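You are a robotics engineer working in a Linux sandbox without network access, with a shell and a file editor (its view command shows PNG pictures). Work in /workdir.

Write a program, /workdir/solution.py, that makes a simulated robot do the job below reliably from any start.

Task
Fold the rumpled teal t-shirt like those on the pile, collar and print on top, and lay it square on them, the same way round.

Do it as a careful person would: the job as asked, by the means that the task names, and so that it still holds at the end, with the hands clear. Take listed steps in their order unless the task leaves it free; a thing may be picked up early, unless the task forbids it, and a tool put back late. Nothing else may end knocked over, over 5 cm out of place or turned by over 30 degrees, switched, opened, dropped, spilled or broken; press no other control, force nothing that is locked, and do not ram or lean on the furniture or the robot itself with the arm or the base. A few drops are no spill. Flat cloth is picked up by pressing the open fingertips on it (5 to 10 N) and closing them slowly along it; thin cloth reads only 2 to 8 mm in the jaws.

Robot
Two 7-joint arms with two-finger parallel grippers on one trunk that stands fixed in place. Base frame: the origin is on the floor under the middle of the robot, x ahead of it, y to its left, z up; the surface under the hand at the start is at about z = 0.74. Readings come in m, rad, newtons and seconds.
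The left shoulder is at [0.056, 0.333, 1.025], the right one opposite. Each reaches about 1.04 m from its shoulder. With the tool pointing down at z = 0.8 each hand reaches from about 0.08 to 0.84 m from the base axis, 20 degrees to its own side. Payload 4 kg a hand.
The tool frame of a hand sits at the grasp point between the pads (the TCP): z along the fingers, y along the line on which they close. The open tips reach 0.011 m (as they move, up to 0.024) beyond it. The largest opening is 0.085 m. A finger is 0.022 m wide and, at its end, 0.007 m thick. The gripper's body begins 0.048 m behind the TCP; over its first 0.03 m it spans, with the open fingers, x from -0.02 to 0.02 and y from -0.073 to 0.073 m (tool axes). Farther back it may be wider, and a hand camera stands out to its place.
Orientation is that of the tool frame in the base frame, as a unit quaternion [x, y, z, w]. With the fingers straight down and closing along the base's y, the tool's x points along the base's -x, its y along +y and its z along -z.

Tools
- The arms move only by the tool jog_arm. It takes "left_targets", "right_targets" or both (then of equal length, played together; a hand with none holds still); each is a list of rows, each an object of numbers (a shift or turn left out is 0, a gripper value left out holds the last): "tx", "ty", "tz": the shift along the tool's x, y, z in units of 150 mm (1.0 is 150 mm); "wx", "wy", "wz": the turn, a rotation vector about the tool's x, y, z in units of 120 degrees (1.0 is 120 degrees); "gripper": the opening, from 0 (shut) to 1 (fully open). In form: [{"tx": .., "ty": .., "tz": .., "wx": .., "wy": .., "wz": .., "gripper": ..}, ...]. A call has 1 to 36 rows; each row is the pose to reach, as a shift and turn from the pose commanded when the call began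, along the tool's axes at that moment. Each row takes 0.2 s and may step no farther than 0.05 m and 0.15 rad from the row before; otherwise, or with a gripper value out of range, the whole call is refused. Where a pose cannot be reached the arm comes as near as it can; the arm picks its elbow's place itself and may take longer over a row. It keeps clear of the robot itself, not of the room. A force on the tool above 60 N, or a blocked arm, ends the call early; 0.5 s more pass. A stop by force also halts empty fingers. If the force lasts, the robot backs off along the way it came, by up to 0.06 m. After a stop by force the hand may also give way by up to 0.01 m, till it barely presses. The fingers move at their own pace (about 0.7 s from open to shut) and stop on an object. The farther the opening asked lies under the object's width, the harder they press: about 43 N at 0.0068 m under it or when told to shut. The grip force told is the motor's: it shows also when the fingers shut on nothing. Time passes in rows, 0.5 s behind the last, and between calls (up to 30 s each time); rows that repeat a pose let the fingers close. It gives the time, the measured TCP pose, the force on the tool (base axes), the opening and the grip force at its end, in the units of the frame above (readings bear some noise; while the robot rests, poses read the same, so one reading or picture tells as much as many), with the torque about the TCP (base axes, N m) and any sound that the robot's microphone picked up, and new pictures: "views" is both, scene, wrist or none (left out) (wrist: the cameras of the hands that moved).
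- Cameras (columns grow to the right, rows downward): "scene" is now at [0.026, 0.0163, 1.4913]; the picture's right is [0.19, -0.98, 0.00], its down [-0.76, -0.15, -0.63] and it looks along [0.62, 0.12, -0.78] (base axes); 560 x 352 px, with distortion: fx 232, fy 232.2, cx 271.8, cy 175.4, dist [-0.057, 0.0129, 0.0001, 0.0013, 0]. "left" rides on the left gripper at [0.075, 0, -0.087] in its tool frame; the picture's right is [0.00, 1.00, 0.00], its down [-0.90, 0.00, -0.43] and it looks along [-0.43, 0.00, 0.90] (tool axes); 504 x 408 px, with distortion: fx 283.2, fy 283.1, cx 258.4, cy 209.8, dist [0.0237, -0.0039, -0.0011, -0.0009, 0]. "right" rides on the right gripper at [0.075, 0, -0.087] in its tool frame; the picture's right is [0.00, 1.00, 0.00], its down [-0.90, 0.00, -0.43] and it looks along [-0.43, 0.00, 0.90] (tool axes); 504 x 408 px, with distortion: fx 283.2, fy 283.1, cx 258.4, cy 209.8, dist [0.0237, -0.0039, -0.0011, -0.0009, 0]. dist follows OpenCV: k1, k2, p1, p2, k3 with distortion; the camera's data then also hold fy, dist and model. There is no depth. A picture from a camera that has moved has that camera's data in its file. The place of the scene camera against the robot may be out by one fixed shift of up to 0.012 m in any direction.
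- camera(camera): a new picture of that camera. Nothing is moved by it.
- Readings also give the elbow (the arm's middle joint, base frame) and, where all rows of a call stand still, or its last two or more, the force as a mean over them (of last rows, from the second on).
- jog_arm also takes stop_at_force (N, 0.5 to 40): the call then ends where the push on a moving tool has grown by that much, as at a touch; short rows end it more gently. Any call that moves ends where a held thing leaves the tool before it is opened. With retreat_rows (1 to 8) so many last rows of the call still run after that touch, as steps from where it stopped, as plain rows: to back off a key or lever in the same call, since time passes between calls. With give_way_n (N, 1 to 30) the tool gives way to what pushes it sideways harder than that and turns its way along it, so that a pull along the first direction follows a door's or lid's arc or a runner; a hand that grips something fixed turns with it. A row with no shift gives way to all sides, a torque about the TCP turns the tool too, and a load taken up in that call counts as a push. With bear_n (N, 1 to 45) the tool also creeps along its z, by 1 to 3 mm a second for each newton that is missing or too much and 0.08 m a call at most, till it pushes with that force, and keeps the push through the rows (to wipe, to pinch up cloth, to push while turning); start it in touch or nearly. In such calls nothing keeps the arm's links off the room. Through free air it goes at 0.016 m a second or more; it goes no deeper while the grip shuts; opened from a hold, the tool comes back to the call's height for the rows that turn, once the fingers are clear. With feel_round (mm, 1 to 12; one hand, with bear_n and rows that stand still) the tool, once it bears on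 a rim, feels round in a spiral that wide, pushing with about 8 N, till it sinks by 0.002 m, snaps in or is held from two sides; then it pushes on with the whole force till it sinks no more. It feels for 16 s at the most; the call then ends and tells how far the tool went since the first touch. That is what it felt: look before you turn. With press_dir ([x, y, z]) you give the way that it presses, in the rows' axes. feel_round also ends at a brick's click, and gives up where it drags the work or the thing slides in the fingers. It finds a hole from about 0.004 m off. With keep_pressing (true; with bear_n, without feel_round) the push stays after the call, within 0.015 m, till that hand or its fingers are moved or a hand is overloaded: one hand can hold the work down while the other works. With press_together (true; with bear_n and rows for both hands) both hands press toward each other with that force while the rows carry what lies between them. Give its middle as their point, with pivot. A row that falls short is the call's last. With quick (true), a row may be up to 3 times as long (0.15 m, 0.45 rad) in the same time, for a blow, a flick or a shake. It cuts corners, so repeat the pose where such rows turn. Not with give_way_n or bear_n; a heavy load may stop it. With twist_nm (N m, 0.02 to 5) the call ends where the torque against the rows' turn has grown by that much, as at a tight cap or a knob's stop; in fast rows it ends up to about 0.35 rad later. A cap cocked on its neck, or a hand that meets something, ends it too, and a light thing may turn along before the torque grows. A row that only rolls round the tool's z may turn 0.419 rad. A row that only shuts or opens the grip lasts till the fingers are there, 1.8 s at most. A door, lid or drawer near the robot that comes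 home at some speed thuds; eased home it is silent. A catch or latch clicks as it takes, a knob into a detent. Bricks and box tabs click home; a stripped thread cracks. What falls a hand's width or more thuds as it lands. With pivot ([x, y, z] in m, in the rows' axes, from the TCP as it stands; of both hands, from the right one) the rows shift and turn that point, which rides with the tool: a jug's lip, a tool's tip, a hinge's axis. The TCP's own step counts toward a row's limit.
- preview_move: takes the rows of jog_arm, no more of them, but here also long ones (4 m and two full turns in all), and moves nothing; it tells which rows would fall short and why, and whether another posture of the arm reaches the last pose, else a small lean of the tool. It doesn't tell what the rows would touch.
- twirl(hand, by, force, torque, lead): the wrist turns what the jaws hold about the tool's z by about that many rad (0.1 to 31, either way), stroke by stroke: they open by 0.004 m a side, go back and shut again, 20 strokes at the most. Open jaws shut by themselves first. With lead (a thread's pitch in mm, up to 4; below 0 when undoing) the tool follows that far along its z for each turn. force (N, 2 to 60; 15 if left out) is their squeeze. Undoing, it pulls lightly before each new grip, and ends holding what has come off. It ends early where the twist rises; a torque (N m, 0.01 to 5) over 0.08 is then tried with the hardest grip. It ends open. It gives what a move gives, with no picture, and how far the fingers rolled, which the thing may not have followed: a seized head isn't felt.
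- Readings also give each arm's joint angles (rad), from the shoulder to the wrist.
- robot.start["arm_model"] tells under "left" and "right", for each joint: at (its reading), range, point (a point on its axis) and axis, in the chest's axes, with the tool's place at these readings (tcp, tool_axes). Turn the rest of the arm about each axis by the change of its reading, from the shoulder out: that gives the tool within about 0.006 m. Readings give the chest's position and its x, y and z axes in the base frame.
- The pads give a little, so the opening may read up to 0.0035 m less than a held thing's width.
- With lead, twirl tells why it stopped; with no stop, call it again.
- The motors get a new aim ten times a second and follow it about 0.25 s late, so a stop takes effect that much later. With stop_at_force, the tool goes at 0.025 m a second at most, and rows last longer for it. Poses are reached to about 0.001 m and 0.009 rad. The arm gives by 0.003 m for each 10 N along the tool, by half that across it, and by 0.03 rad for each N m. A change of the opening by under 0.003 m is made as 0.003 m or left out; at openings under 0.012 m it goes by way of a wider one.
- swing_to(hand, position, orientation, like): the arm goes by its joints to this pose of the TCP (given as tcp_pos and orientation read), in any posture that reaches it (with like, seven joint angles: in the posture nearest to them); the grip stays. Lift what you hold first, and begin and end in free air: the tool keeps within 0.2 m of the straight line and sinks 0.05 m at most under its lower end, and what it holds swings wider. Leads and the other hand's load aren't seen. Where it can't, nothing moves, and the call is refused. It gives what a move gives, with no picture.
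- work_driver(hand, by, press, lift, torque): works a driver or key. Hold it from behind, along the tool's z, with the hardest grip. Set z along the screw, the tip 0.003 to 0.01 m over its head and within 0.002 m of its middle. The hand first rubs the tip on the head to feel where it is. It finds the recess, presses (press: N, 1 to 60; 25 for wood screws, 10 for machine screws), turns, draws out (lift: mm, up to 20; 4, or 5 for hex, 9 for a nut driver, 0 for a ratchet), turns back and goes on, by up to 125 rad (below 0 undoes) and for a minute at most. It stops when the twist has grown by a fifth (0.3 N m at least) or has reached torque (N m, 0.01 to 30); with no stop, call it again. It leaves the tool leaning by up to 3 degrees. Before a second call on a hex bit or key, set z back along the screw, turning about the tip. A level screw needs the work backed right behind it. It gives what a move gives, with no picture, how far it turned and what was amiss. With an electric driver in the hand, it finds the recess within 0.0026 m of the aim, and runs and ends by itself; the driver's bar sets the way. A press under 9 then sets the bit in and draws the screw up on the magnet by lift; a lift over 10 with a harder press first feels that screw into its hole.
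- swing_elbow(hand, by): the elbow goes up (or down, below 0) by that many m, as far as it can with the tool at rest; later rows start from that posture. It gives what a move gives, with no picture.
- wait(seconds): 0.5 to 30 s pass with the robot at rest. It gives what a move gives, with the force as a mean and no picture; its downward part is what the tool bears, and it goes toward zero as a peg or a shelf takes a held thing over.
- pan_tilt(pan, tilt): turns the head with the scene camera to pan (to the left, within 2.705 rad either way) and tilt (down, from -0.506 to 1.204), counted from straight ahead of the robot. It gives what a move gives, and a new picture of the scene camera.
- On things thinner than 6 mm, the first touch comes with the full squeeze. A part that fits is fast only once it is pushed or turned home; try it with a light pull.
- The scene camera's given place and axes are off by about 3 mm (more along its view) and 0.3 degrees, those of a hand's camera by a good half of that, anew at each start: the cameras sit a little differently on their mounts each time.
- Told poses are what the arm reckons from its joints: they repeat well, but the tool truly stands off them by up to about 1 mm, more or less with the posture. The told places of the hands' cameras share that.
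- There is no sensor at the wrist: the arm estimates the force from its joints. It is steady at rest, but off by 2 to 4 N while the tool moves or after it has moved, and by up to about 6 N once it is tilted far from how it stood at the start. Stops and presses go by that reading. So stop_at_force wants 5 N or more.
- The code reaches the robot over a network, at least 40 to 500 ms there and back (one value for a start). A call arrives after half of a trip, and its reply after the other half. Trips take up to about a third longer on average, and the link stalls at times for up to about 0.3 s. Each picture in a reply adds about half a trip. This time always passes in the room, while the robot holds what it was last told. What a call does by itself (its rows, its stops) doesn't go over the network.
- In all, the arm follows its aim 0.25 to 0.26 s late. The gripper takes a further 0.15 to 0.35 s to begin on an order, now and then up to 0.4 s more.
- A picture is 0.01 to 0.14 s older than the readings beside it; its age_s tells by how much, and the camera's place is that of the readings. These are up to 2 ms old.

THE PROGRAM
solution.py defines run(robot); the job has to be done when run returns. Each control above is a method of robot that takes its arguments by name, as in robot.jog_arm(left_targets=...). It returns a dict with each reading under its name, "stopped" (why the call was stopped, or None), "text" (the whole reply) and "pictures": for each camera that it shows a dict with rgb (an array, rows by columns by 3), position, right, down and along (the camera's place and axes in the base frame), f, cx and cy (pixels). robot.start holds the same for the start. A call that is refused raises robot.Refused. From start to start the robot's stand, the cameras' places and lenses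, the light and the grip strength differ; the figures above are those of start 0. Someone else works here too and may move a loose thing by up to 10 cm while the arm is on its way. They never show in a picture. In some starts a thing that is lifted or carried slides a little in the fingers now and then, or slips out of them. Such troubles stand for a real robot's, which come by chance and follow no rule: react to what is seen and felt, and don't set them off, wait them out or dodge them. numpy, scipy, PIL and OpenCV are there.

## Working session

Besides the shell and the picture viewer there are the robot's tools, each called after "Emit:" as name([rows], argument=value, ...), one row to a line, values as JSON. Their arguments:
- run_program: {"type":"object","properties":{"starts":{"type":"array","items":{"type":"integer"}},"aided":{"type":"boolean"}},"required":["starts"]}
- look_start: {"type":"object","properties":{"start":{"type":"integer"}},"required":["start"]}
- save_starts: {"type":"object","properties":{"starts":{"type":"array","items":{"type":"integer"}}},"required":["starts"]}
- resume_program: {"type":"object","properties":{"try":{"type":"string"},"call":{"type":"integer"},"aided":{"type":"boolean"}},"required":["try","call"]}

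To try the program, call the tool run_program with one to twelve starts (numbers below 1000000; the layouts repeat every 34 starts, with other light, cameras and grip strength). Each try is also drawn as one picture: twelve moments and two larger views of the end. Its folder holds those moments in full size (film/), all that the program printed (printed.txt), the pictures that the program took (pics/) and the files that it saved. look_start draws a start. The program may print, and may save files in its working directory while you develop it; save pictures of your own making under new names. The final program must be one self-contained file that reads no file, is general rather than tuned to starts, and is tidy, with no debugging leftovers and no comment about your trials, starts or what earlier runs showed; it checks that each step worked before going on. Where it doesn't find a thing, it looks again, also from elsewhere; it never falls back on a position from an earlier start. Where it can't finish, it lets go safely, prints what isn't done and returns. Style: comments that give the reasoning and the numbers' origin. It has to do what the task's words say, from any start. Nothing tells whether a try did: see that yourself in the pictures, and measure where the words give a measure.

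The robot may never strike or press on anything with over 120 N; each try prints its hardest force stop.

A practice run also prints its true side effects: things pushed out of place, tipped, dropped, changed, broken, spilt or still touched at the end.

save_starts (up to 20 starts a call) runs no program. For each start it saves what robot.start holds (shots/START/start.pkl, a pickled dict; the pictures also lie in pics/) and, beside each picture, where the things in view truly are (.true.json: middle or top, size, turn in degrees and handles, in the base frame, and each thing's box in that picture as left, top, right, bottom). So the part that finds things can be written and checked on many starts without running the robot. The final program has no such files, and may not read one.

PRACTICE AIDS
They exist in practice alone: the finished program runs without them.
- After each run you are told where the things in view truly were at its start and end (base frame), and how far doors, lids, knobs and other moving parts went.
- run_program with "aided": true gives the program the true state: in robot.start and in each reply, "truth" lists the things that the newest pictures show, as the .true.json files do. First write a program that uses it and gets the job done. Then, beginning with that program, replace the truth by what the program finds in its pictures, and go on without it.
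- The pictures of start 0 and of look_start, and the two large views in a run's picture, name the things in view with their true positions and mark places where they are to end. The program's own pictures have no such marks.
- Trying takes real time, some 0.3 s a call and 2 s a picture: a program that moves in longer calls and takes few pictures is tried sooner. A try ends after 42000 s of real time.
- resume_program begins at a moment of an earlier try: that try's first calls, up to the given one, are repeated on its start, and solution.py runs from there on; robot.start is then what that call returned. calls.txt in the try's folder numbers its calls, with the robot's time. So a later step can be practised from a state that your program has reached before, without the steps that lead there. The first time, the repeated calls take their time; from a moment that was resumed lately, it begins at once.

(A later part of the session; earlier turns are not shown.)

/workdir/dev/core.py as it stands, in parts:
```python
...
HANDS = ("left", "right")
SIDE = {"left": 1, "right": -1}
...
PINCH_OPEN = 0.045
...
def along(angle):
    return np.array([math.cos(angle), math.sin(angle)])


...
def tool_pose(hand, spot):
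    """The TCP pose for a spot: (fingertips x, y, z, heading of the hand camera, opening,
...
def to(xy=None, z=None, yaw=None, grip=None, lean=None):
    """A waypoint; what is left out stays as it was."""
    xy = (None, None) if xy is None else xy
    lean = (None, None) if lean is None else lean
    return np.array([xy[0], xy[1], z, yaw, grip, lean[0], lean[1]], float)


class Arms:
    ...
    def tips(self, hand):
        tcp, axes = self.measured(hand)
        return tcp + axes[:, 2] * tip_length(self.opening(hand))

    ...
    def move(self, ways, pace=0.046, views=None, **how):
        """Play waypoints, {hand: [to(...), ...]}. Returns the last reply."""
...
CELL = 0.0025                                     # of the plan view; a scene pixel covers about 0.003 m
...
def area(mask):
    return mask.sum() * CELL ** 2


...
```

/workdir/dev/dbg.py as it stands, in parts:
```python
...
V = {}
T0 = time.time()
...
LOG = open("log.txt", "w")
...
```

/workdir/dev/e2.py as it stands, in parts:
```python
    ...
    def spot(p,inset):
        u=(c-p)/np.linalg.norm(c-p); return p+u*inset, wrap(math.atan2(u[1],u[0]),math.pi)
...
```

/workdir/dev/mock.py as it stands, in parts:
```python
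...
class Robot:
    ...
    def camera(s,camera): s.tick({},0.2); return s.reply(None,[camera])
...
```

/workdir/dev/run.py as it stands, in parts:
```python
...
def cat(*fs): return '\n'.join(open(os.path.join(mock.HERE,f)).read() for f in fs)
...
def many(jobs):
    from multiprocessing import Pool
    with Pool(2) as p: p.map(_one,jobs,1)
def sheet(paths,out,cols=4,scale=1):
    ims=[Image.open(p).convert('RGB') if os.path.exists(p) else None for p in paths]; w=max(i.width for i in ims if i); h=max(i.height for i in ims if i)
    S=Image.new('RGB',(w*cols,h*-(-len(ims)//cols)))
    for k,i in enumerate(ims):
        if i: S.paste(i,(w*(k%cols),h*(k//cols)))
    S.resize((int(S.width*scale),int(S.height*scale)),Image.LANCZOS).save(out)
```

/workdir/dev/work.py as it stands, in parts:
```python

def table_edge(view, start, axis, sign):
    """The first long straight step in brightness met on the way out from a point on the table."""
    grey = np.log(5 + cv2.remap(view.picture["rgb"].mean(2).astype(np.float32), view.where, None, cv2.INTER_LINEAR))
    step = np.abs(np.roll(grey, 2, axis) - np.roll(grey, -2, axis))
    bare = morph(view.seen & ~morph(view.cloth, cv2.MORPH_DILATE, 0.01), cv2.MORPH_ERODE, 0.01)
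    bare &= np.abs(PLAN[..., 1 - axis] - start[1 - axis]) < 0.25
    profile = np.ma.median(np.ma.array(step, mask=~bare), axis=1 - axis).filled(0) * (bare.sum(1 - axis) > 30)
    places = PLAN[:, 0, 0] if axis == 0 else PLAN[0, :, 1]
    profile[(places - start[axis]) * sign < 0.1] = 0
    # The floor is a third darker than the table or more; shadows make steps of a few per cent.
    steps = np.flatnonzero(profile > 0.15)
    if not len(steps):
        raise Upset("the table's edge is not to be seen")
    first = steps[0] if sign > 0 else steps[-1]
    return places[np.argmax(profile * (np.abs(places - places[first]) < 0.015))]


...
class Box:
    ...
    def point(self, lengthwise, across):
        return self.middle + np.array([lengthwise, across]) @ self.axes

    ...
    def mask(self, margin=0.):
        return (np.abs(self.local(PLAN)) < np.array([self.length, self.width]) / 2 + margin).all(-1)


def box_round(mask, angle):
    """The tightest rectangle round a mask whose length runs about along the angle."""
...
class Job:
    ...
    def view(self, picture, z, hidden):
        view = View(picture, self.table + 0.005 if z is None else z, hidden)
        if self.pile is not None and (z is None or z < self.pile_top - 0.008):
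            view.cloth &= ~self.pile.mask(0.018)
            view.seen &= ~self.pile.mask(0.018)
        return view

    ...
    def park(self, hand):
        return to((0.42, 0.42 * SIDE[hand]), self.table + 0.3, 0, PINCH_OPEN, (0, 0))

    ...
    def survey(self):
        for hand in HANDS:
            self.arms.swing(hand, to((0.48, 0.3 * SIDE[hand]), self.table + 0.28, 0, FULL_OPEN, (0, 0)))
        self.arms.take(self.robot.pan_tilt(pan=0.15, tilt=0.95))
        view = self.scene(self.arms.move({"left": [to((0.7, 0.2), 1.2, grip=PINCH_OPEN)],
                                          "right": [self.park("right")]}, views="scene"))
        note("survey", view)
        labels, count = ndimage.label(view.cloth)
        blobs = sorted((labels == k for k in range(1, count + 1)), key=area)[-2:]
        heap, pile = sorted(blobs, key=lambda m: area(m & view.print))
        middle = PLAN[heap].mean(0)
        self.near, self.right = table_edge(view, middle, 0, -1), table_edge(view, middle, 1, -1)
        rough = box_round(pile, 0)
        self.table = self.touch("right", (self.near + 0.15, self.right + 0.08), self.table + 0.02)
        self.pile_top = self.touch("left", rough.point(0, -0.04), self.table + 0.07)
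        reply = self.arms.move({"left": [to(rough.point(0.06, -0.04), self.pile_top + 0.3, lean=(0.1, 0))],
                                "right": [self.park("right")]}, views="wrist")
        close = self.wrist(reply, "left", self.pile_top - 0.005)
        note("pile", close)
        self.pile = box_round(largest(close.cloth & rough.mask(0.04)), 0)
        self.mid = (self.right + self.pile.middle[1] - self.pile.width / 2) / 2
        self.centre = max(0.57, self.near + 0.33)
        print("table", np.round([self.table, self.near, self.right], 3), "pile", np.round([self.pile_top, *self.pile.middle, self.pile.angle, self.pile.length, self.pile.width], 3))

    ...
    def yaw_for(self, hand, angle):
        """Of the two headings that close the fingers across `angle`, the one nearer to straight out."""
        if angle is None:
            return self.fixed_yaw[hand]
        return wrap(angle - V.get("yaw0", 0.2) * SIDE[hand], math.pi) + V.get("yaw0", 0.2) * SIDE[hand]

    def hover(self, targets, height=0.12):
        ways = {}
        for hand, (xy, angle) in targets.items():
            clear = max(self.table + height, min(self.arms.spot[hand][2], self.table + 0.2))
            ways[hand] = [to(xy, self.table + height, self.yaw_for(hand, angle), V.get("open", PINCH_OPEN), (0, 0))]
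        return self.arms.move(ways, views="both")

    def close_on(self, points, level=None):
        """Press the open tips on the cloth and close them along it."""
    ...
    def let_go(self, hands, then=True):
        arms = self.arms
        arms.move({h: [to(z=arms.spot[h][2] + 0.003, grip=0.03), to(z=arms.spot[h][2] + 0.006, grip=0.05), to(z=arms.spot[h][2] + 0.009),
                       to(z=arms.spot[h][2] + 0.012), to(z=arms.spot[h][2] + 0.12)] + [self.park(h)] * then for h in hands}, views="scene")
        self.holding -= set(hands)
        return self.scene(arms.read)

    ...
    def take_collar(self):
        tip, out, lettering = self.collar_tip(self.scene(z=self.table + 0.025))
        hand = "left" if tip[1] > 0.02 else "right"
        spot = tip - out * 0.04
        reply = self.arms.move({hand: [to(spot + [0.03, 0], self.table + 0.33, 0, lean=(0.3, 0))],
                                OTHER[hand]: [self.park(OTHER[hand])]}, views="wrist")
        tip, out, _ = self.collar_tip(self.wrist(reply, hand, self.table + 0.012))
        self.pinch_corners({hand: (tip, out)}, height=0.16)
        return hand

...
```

```bash
cd /workdir/dev && python - <<'E'
import re
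s=open('work.py').read()
s=s.replace("""        heap, pile = sorted(blobs, key=lambda m: area(m & view.print))
""","""        # The pile is the one that fills its rectangle; a heap is smaller and ragged.
        heap, pile = sorted(blobs, key=lambda m: area(m) ** 2 / area(box_round(m, 0).mask(CELL)))
""")
s=s.replace("""            clear = max(self.table + height, min(self.arms.spot[hand][2], self.table + 0.2))
            ways[hand] = [to(xy, self.table + height, self.yaw_for(hand, angle), V.get("open", PINCH_OPEN), (0, 0))]
""","""            down = to(xy, self.table + height / 2, self.yaw_for(hand, angle), V.get("open", PINCH_OPEN), (0, 0))
            # A leaning hand backs off along its fingers, or they would hide the place from its camera.
            fingers = tool_pose(hand, down)[1][:, 2]
            ways[hand] = [to(xy + fingers[:2] / fingers[2] * height, self.table + height, down[3], down[4], (0, 0))]
""")
open('work.py','w').write(s)
E
cat > x2.py <<'E'
def run(robot):
    import traceback
    job=Job(robot); arms=job.arms
    def step(name,f):
        LOG.write(f"== {name}\n")
        try: f()
        except BaseException as e: print(name,'FAILED',repr(e)[:200], traceback.extract_tb(e.__traceback__)[-1].lineno)
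    job.survey()
    def collar():
        job.close_on=lambda pts,level=None: print('collar',{h:p.round(3).tolist() for h,p in pts.items()},'truth',[t['neck'] for t in arms.read.get('truth') or [] if 'neck' in t])
        job.take_collar(); del job.close_on
        arms.move({h:[to(z=job.table+0.3),job.park(h)] for h in HANDS})
    step('collar',collar)
    def highnear():
        y={'left':job.mid+0.26,'right':job.mid-0.26}
        for x,z in ((0.62,0.63),(job.centre-0.08,0.68),(job.centre-0.22,0.55),(job.near+0.03,0.6),(job.centre+0.32,0.3),(job.centre+0.34,0.68)):
            arms.move({h:[to((x,y[h]),job.table+z,0)] for h in HANDS},views='scene')
            print('pose',round(x,2),z,[round(float(np.linalg.norm(arms.tips(h)-[x,y[h],job.table+z])),3) for h in HANDS],[np.round(arms.read[h+'_elbow'],2).tolist() for h in HANDS])
    step('highnear',highnear)
    def pinch():
        arms.move({h:[job.park(h)] for h in HANDS})
        pts={'left':np.array([job.near+0.57,job.mid+0.28]),'right':np.array([job.near+0.45,job.mid-0.3])}
        job.hover({h:(p,math.pi/2) for h,p in pts.items()})
        t=arms.read['clock']
        try: job.close_on(pts)
        except Upset as e: print(e)
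        print('pinch time',arms.read['clock']-t,[arms.tips(h).round(4).tolist() for h in HANDS],[arms.read[h+'_wrist_force'] for h in HANDS],arms.read['text'][-300:])
        job.let_go(HANDS)
    step('pinch',pinch)
    def nearpose():
        pts={'left':np.array([job.near+0.04,job.mid+0.26]),'right':np.array([job.near+0.04,job.mid-0.26])}
        for ang in (math.pi/2,0):
            job.hover({h:(p,ang) for h,p in pts.items()},0.06)
            print('near',[round(float(np.linalg.norm(arms.tips(h)[:2]-pts[h])),3) for h in HANDS])
    step('near',nearpose)
    def stack():
        pile=job.pile; half=0.125
        def pair(point, angle, z):
            return {h: to(point + along(angle + math.pi / 2) * SIDE[h] * half, z, angle - SIDE[h] * math.pi / 2,0.004) for h in HANDS}
        for a in (math.pi/2,-math.pi/2):
            arms.move({h:[to(z=job.table+0.3),job.park(h)] for h in HANDS})
            middle=np.array([job.centre,job.mid-0.07*np.sign(a)]); top=job.pile_top+0.38
            s=pair(middle,a,job.table+0.3); arms.move({h:[s[h]] for h in HANDS},views='both')
            far=pile.point(pile.length/2,0)
            steps=[pair(middle+(far-middle)*s,a+(pile.angle-a)*min(1,1.3*s),top-0.1*(1-s)**3) for s in np.linspace(0.1,1,6)]
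            arms.move({h:[s[h] for s in steps] for h in HANDS},views='scene')
            print('far',[round(float(np.linalg.norm(arms.tips(h)-steps[-1][h][:3])),3) for h in HANDS])
        last=pair(pile.point(-pile.length/2+0.008,0),pile.angle,job.pile_top+0.025)
        arms.move({h:[last[h]] for h in HANDS},views='both')
        print('last',[round(float(np.linalg.norm(arms.tips(h)-last[h][:3])),3) for h in HANDS])
        arms.move({h:[to(z=job.table+0.3),job.park(h)] for h in HANDS})
    step('stack',stack)
    print('real',round(time.time()-T0),'clock',arms.read['clock'])
E
cat > j2.py <<'E'
from run import *
J=(0,1,4,3)
many([((cat('core.py','dbg.py','work.py','x2.py'),s,0),dict(nocloth=True)) for s in J])
for s in J: print(s,open(f'/tmp/m/{s}_0/printed.txt').read())
E
time python j2.py
```

```text
0 Traceback (most recent call last):
  File "/workdir/dev/run.py", line 10, in play
    try: g['run'](r)
         ~~~~~~~~^^^
  File "sol", line 809, in run
  File "sol", line 486, in survey
  File "sol", line 467, in touch
sol.Upset: felt no surface where one should be
END clock 25 active 0 real 1

1 table [ 0.74   0.248 -0.368] pile [0.779 0.451 0.466 0.    0.377 0.288]
collar FAILED Upset('the corner is not where it was') 541
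pose 0.62 0.63 [0.0, 0.0] [[0.18, 0.32, 1.43], [0.18, -0.34, 1.43]]
pose 0.5 0.68 [0.0, 0.0] [[0.11, 0.33, 1.44], [0.11, -0.34, 1.44]]
pose 0.36 0.55 [0.0, 0.0] [[0.01, 0.34, 1.44], [0.0, -0.33, 1.44]]
pose 0.28 0.6 [0.0, 0.0] [[-0.08, 0.35, 1.42], [-0.1, -0.32, 1.41]]
pose 0.9 0.3 [0.0, 0.0] [[0.39, 0.31, 1.28], [0.39, -0.34, 1.28]]
pose 0.92 0.68 [0.0, 0.0] [[0.3, 0.32, 1.37], [0.3, -0.34, 1.37]]
collar {'left': [0.818, 0.257], 'right': [0.698, -0.323]} truth []
pinch time 0.0 [[0.7945, 0.2598, 0.8597], [0.6975, -0.3225, 0.8597]] [[-1.2, 1.0, -0.4], [0.5, 2.2, -2.4]] 
near [0.003, 0.006]
near [0.003, 0.006]
far [0.0, 0.0]
far [0.0, 0.0]
  !!MOCK 95.8 wall left link 0
last [0.0, 0.0]
  !!MOCK 96.4 wall left link 0
real 12 clock 101.6
END clock 102 active 0 real 12

4 table [ 0.74   0.2   -0.373] pile [0.779 0.399 0.465 0.    0.382 0.29 ]
collar {'left': [0.42, 0.198]} truth []
pose 0.62 0.63 [0.0, 0.0] [[0.19, 0.33, 1.43], [0.18, -0.33, 1.43]]
pose 0.49 0.68 [0.0, 0.0] [[0.11, 0.33, 1.44], [0.1, -0.33, 1.44]]
pose 0.35 0.55 [0.0, 0.0] [[0.01, 0.34, 1.44], [-0.0, -0.34, 1.44]]
pose 0.23 0.6 [0.0, 0.0] [[-0.13, 0.34, 1.4], [-0.15, -0.35, 1.39]]
pose 0.89 0.3 [0.0, 0.0] [[0.39, 0.32, 1.28], [0.39, -0.32, 1.28]]
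pose 0.91 0.68 [0.0, 0.0] [[0.3, 0.33, 1.37], [0.3, -0.33, 1.37]]
the left fingers closed on nothing
pinch time 3.0 [[0.7702, 0.2537, 0.7402], [0.65, -0.3262, 0.74]] [[-1.6, -1.0, 4.6], [-0.1, 0.9, 5.5]] 
near [0.011, 0.015]
near [0.011, 0.015]
far [0.0, 0.0]
far [0.0, 0.0]
  !!MOCK 102.3 wall left link 0
  !!MOCK 102.7 wall left link 1
last [0.0, 0.0]
  !!MOCK 103.4 wall left link 0
  !!MOCK 103.4 wall left link 1
real 12 clock 108.8
END clock 109 active 0 real 12

3 table [ 0.74   0.248 -0.32 ] pile [0.779 0.45  0.515 0.    0.375 0.29 ]
collar FAILED Upset('the corner is not where it was') 541
pose 0.62 0.63 [0.0, 0.0] [[0.18, 0.33, 1.43], [0.18, -0.32, 1.43]]
pose 0.5 0.68 [0.0, 0.0] [[0.11, 0.33, 1.44], [0.11, -0.33, 1.44]]
pose 0.36 0.55 [0.0, 0.0] [[0.0, 0.34, 1.44], [0.02, -0.34, 1.44]]
pose 0.28 0.6 [0.0, 0.0] [[-0.1, 0.34, 1.41], [-0.08, -0.36, 1.42]]
pose 0.9 0.3 [0.0, 0.0] [[0.39, 0.33, 1.28], [0.39, -0.3, 1.28]]
pose 0.92 0.68 [0.0, 0.0] [[0.3, 0.33, 1.37], [0.3, -0.31, 1.37]]
collar {'left': [0.818, 0.305], 'right': [0.698, -0.275]} truth []
pinch time 0.0 [[0.7954, 0.3058, 0.8597], [0.6975, -0.275, 0.8597]] [[0.7, -0.8, 1.5], [-0.8, 1.7, -0.9]] 
near [0.006, 0.003]
near [0.006, 0.003]
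far [0.0, 0.0]
far [0.0, 0.0]
last [0.0, 0.0]
real 11 clock 103.0
END clock 103 active 0 real 11

real	0m26.376s
user	0m41.012s
sys	0m0.785s
```

```bash
cd /workdir/dev && python -c "
from run import *
import glob
P=sorted(glob.glob('/tmp/m/0_0/n*.png'))+sorted(glob.glob('/tmp/m/1_0/n*.png'))+sorted(glob.glob('/tmp/m/3_0/n*.png'))[2:]
sheet(P,'t.png',3,0.9)"
```

```text
(no output)
```

View /workdir/dev/t.png

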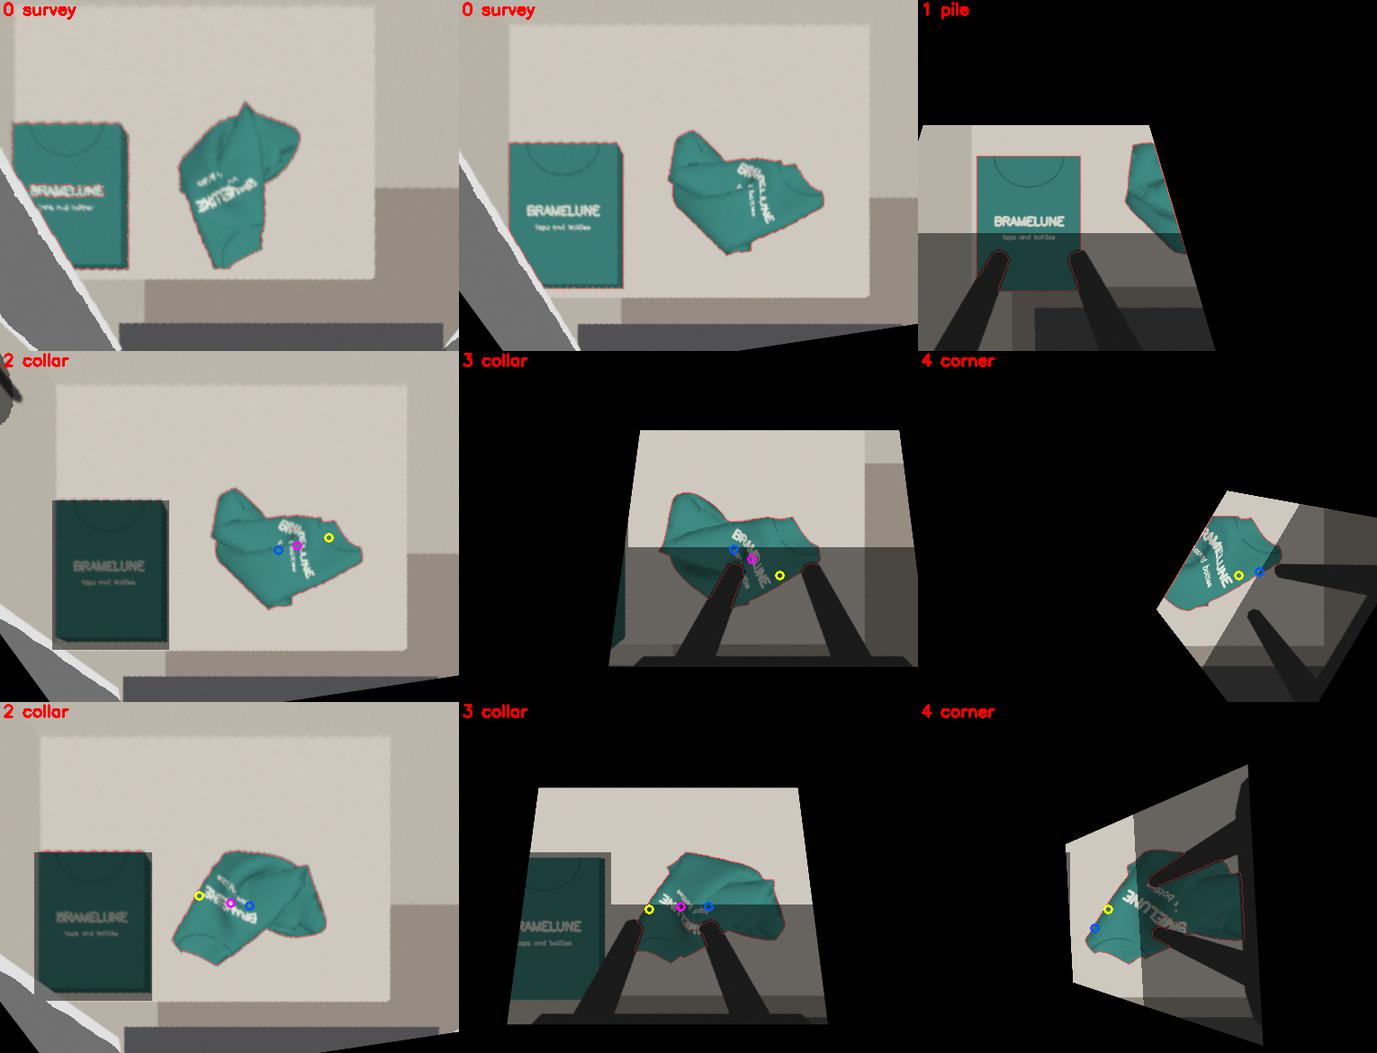

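```bash
cd /workdir/dev && python - <<'E'
s=open('work.py').read()
s=s.replace("""        # The pile is the one that fills its rectangle; a heap is smaller and ragged.
        heap, pile = sorted(blobs, key=lambda m: area(m) ** 2 / area(box_round(m, 0).mask(CELL)))
""","""        # The pile is the one that fills its rectangle, as far as the arms let it be seen.
        fill = lambda m: area(m & view.seen) / area(box_round(m, 0).mask(CELL) & view.seen)
        heap, pile = sorted(blobs, key=fill)
        print("fill", round(fill(heap), 2), round(fill(pile), 2))
""")
s=s.replace("""[to(rough.point(0.06, -0.04), self.pile_top + 0.3, lean=(0.1, 0))],""","""[to(rough.point(0.07, -0.04), self.pile_top + 0.38, grip=0)],""")
s=s.replace("""[to(spot + [0.03, 0], self.table + 0.33, 0, lean=(0.3, 0))],""","""[to(spot, self.table + 0.34, 0, PINCH_OPEN)],""")
open('work.py','w').write(s)
s=open('x2.py').read()
s=s.replace("""        job.take_collar(); del job.close_on
""","""        try: job.take_collar()
        finally: del job.close_on
""")
open('x2.py','w').write(s)
E
python j2.py | grep -v "^pose"; cat core.py dbg.py work.py x2.py > ../solution.py
```

```text
0 fill 0.65 0.83
Traceback (most recent call last):
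  File "/workdir/dev/run.py", line 10, in play
    try: g['run'](r)
         ~~~~~~~~^^^
  File "sol", line 811, in run
  File "sol", line 488, in survey
  File "sol", line 467, in touch
sol.Upset: felt no surface where one should be
END clock 25 active 0 real 1

1 fill 0.64 0.95
table [ 0.74   0.248 -0.368] pile [0.779 0.449 0.466 0.    0.377 0.288]
collar FAILED Upset('the corner is not where it was') 543
the left fingers closed on nothing
pinch time 3.0 [[0.8183, 0.2574, 0.7413], [0.6975, -0.3225, 0.74]] [[-0.1, -2.8, -0.7], [0.1, -0.2, 5.6]] 
near [0.003, 0.006]
near [0.003, 0.006]
far [0.0, 0.0]
far [0.0, 0.0]
  !!MOCK 99.3 wall left link 0
last [0.0, 0.0]
  !!MOCK 100.0 wall left link 0
real 15 clock 105.2
END clock 105 active 0 real 15

4 fill 0.67 0.93
table [ 0.74   0.2   -0.373] pile [0.779 0.4   0.466 0.    0.38  0.288]
collar FAILED Upset('the corner is not where it was') 543
the left fingers closed on nothing
pinch time 3.0 [[0.7702, 0.255, 0.7402], [0.65, -0.325, 0.74]] [[-0.7, -0.8, 5.0], [-0.4, -0.4, 4.1]] 
near [0.012, 0.015]
near [0.012, 0.015]
far [0.0, 0.0]
far [0.0, 0.0]
last [0.0, 0.0]
real 17 clock 106.8
END clock 107 active 0 real 17

3 fill 0.68 0.91
table [ 0.74   0.248 -0.32 ] pile [0.779 0.449 0.516 0.    0.377 0.288]
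collar {'left': [0.409, 0.221]} truth []
the left fingers closed on nothing
pinch time 3.0 [[0.8183, 0.3063, 0.7412], [0.6975, -0.2738, 0.74]] [[0.0, -0.4, -1.3], [0.3, 2.1, 4.6]] 
near [0.006, 0.003]
near [0.006, 0.003]
far [0.0, 0.0]
far [0.0, 0.0]
last [0.0, 0.0]
real 13 clock 107.8
END clock 108 active 0 real 13
```

```bash
cd /workdir/dev && python - <<'E'
s=open('work.py').read()
s=s.replace("def table_edge(view, start, axis, sign):","def table_edge(view, start, axis, sign, stretch):")
s=s.replace("start[1 - axis]) < 0.25","start[1 - axis]) < stretch")
s=s.replace("""        self.near, self.right = table_edge(view, middle, 0, -1), table_edge(view, middle, 1, -1)
""","""        self.near = table_edge(view, middle, 0, -1, 0.25)
        self.right = table_edge(view, (self.near + 0.12, middle[1]), 1, -1, 0.1)
""")
open('work.py','w').write(s)
E
python j2.py | grep -v "^pose" | head -14; cat core.py dbg.py work.py x2.py > ../solution.py
```

```text
0 fill 0.65 0.83
table [ 0.74   0.298 -0.268] pile [0.779 0.5   0.566 0.    0.38  0.287]
collar {'left': [0.38, 0.146]} truth []
the left fingers closed on nothing
pinch time 3.0 [[0.8687, 0.3575, 0.7425], [0.7475, -0.2225, 0.74]] [[-2.6, 1.3, 0.3], [-1.6, 0.4, 5.1]] 
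near [0.0, 0.0]
near [0.0, 0.0]
  !!MOCK 80.6 arms close together (np.float64(0.014945822335002475), 5, 5)
  !!MOCK 81.3 arms close together (np.float64(0.014945822335002475), 5, 5)
far [0.0, 0.0]
far [0.0, 0.0]
last [0.0, 0.0]
real 18 clock 109.4
END clock 109 active 0 real 18
```

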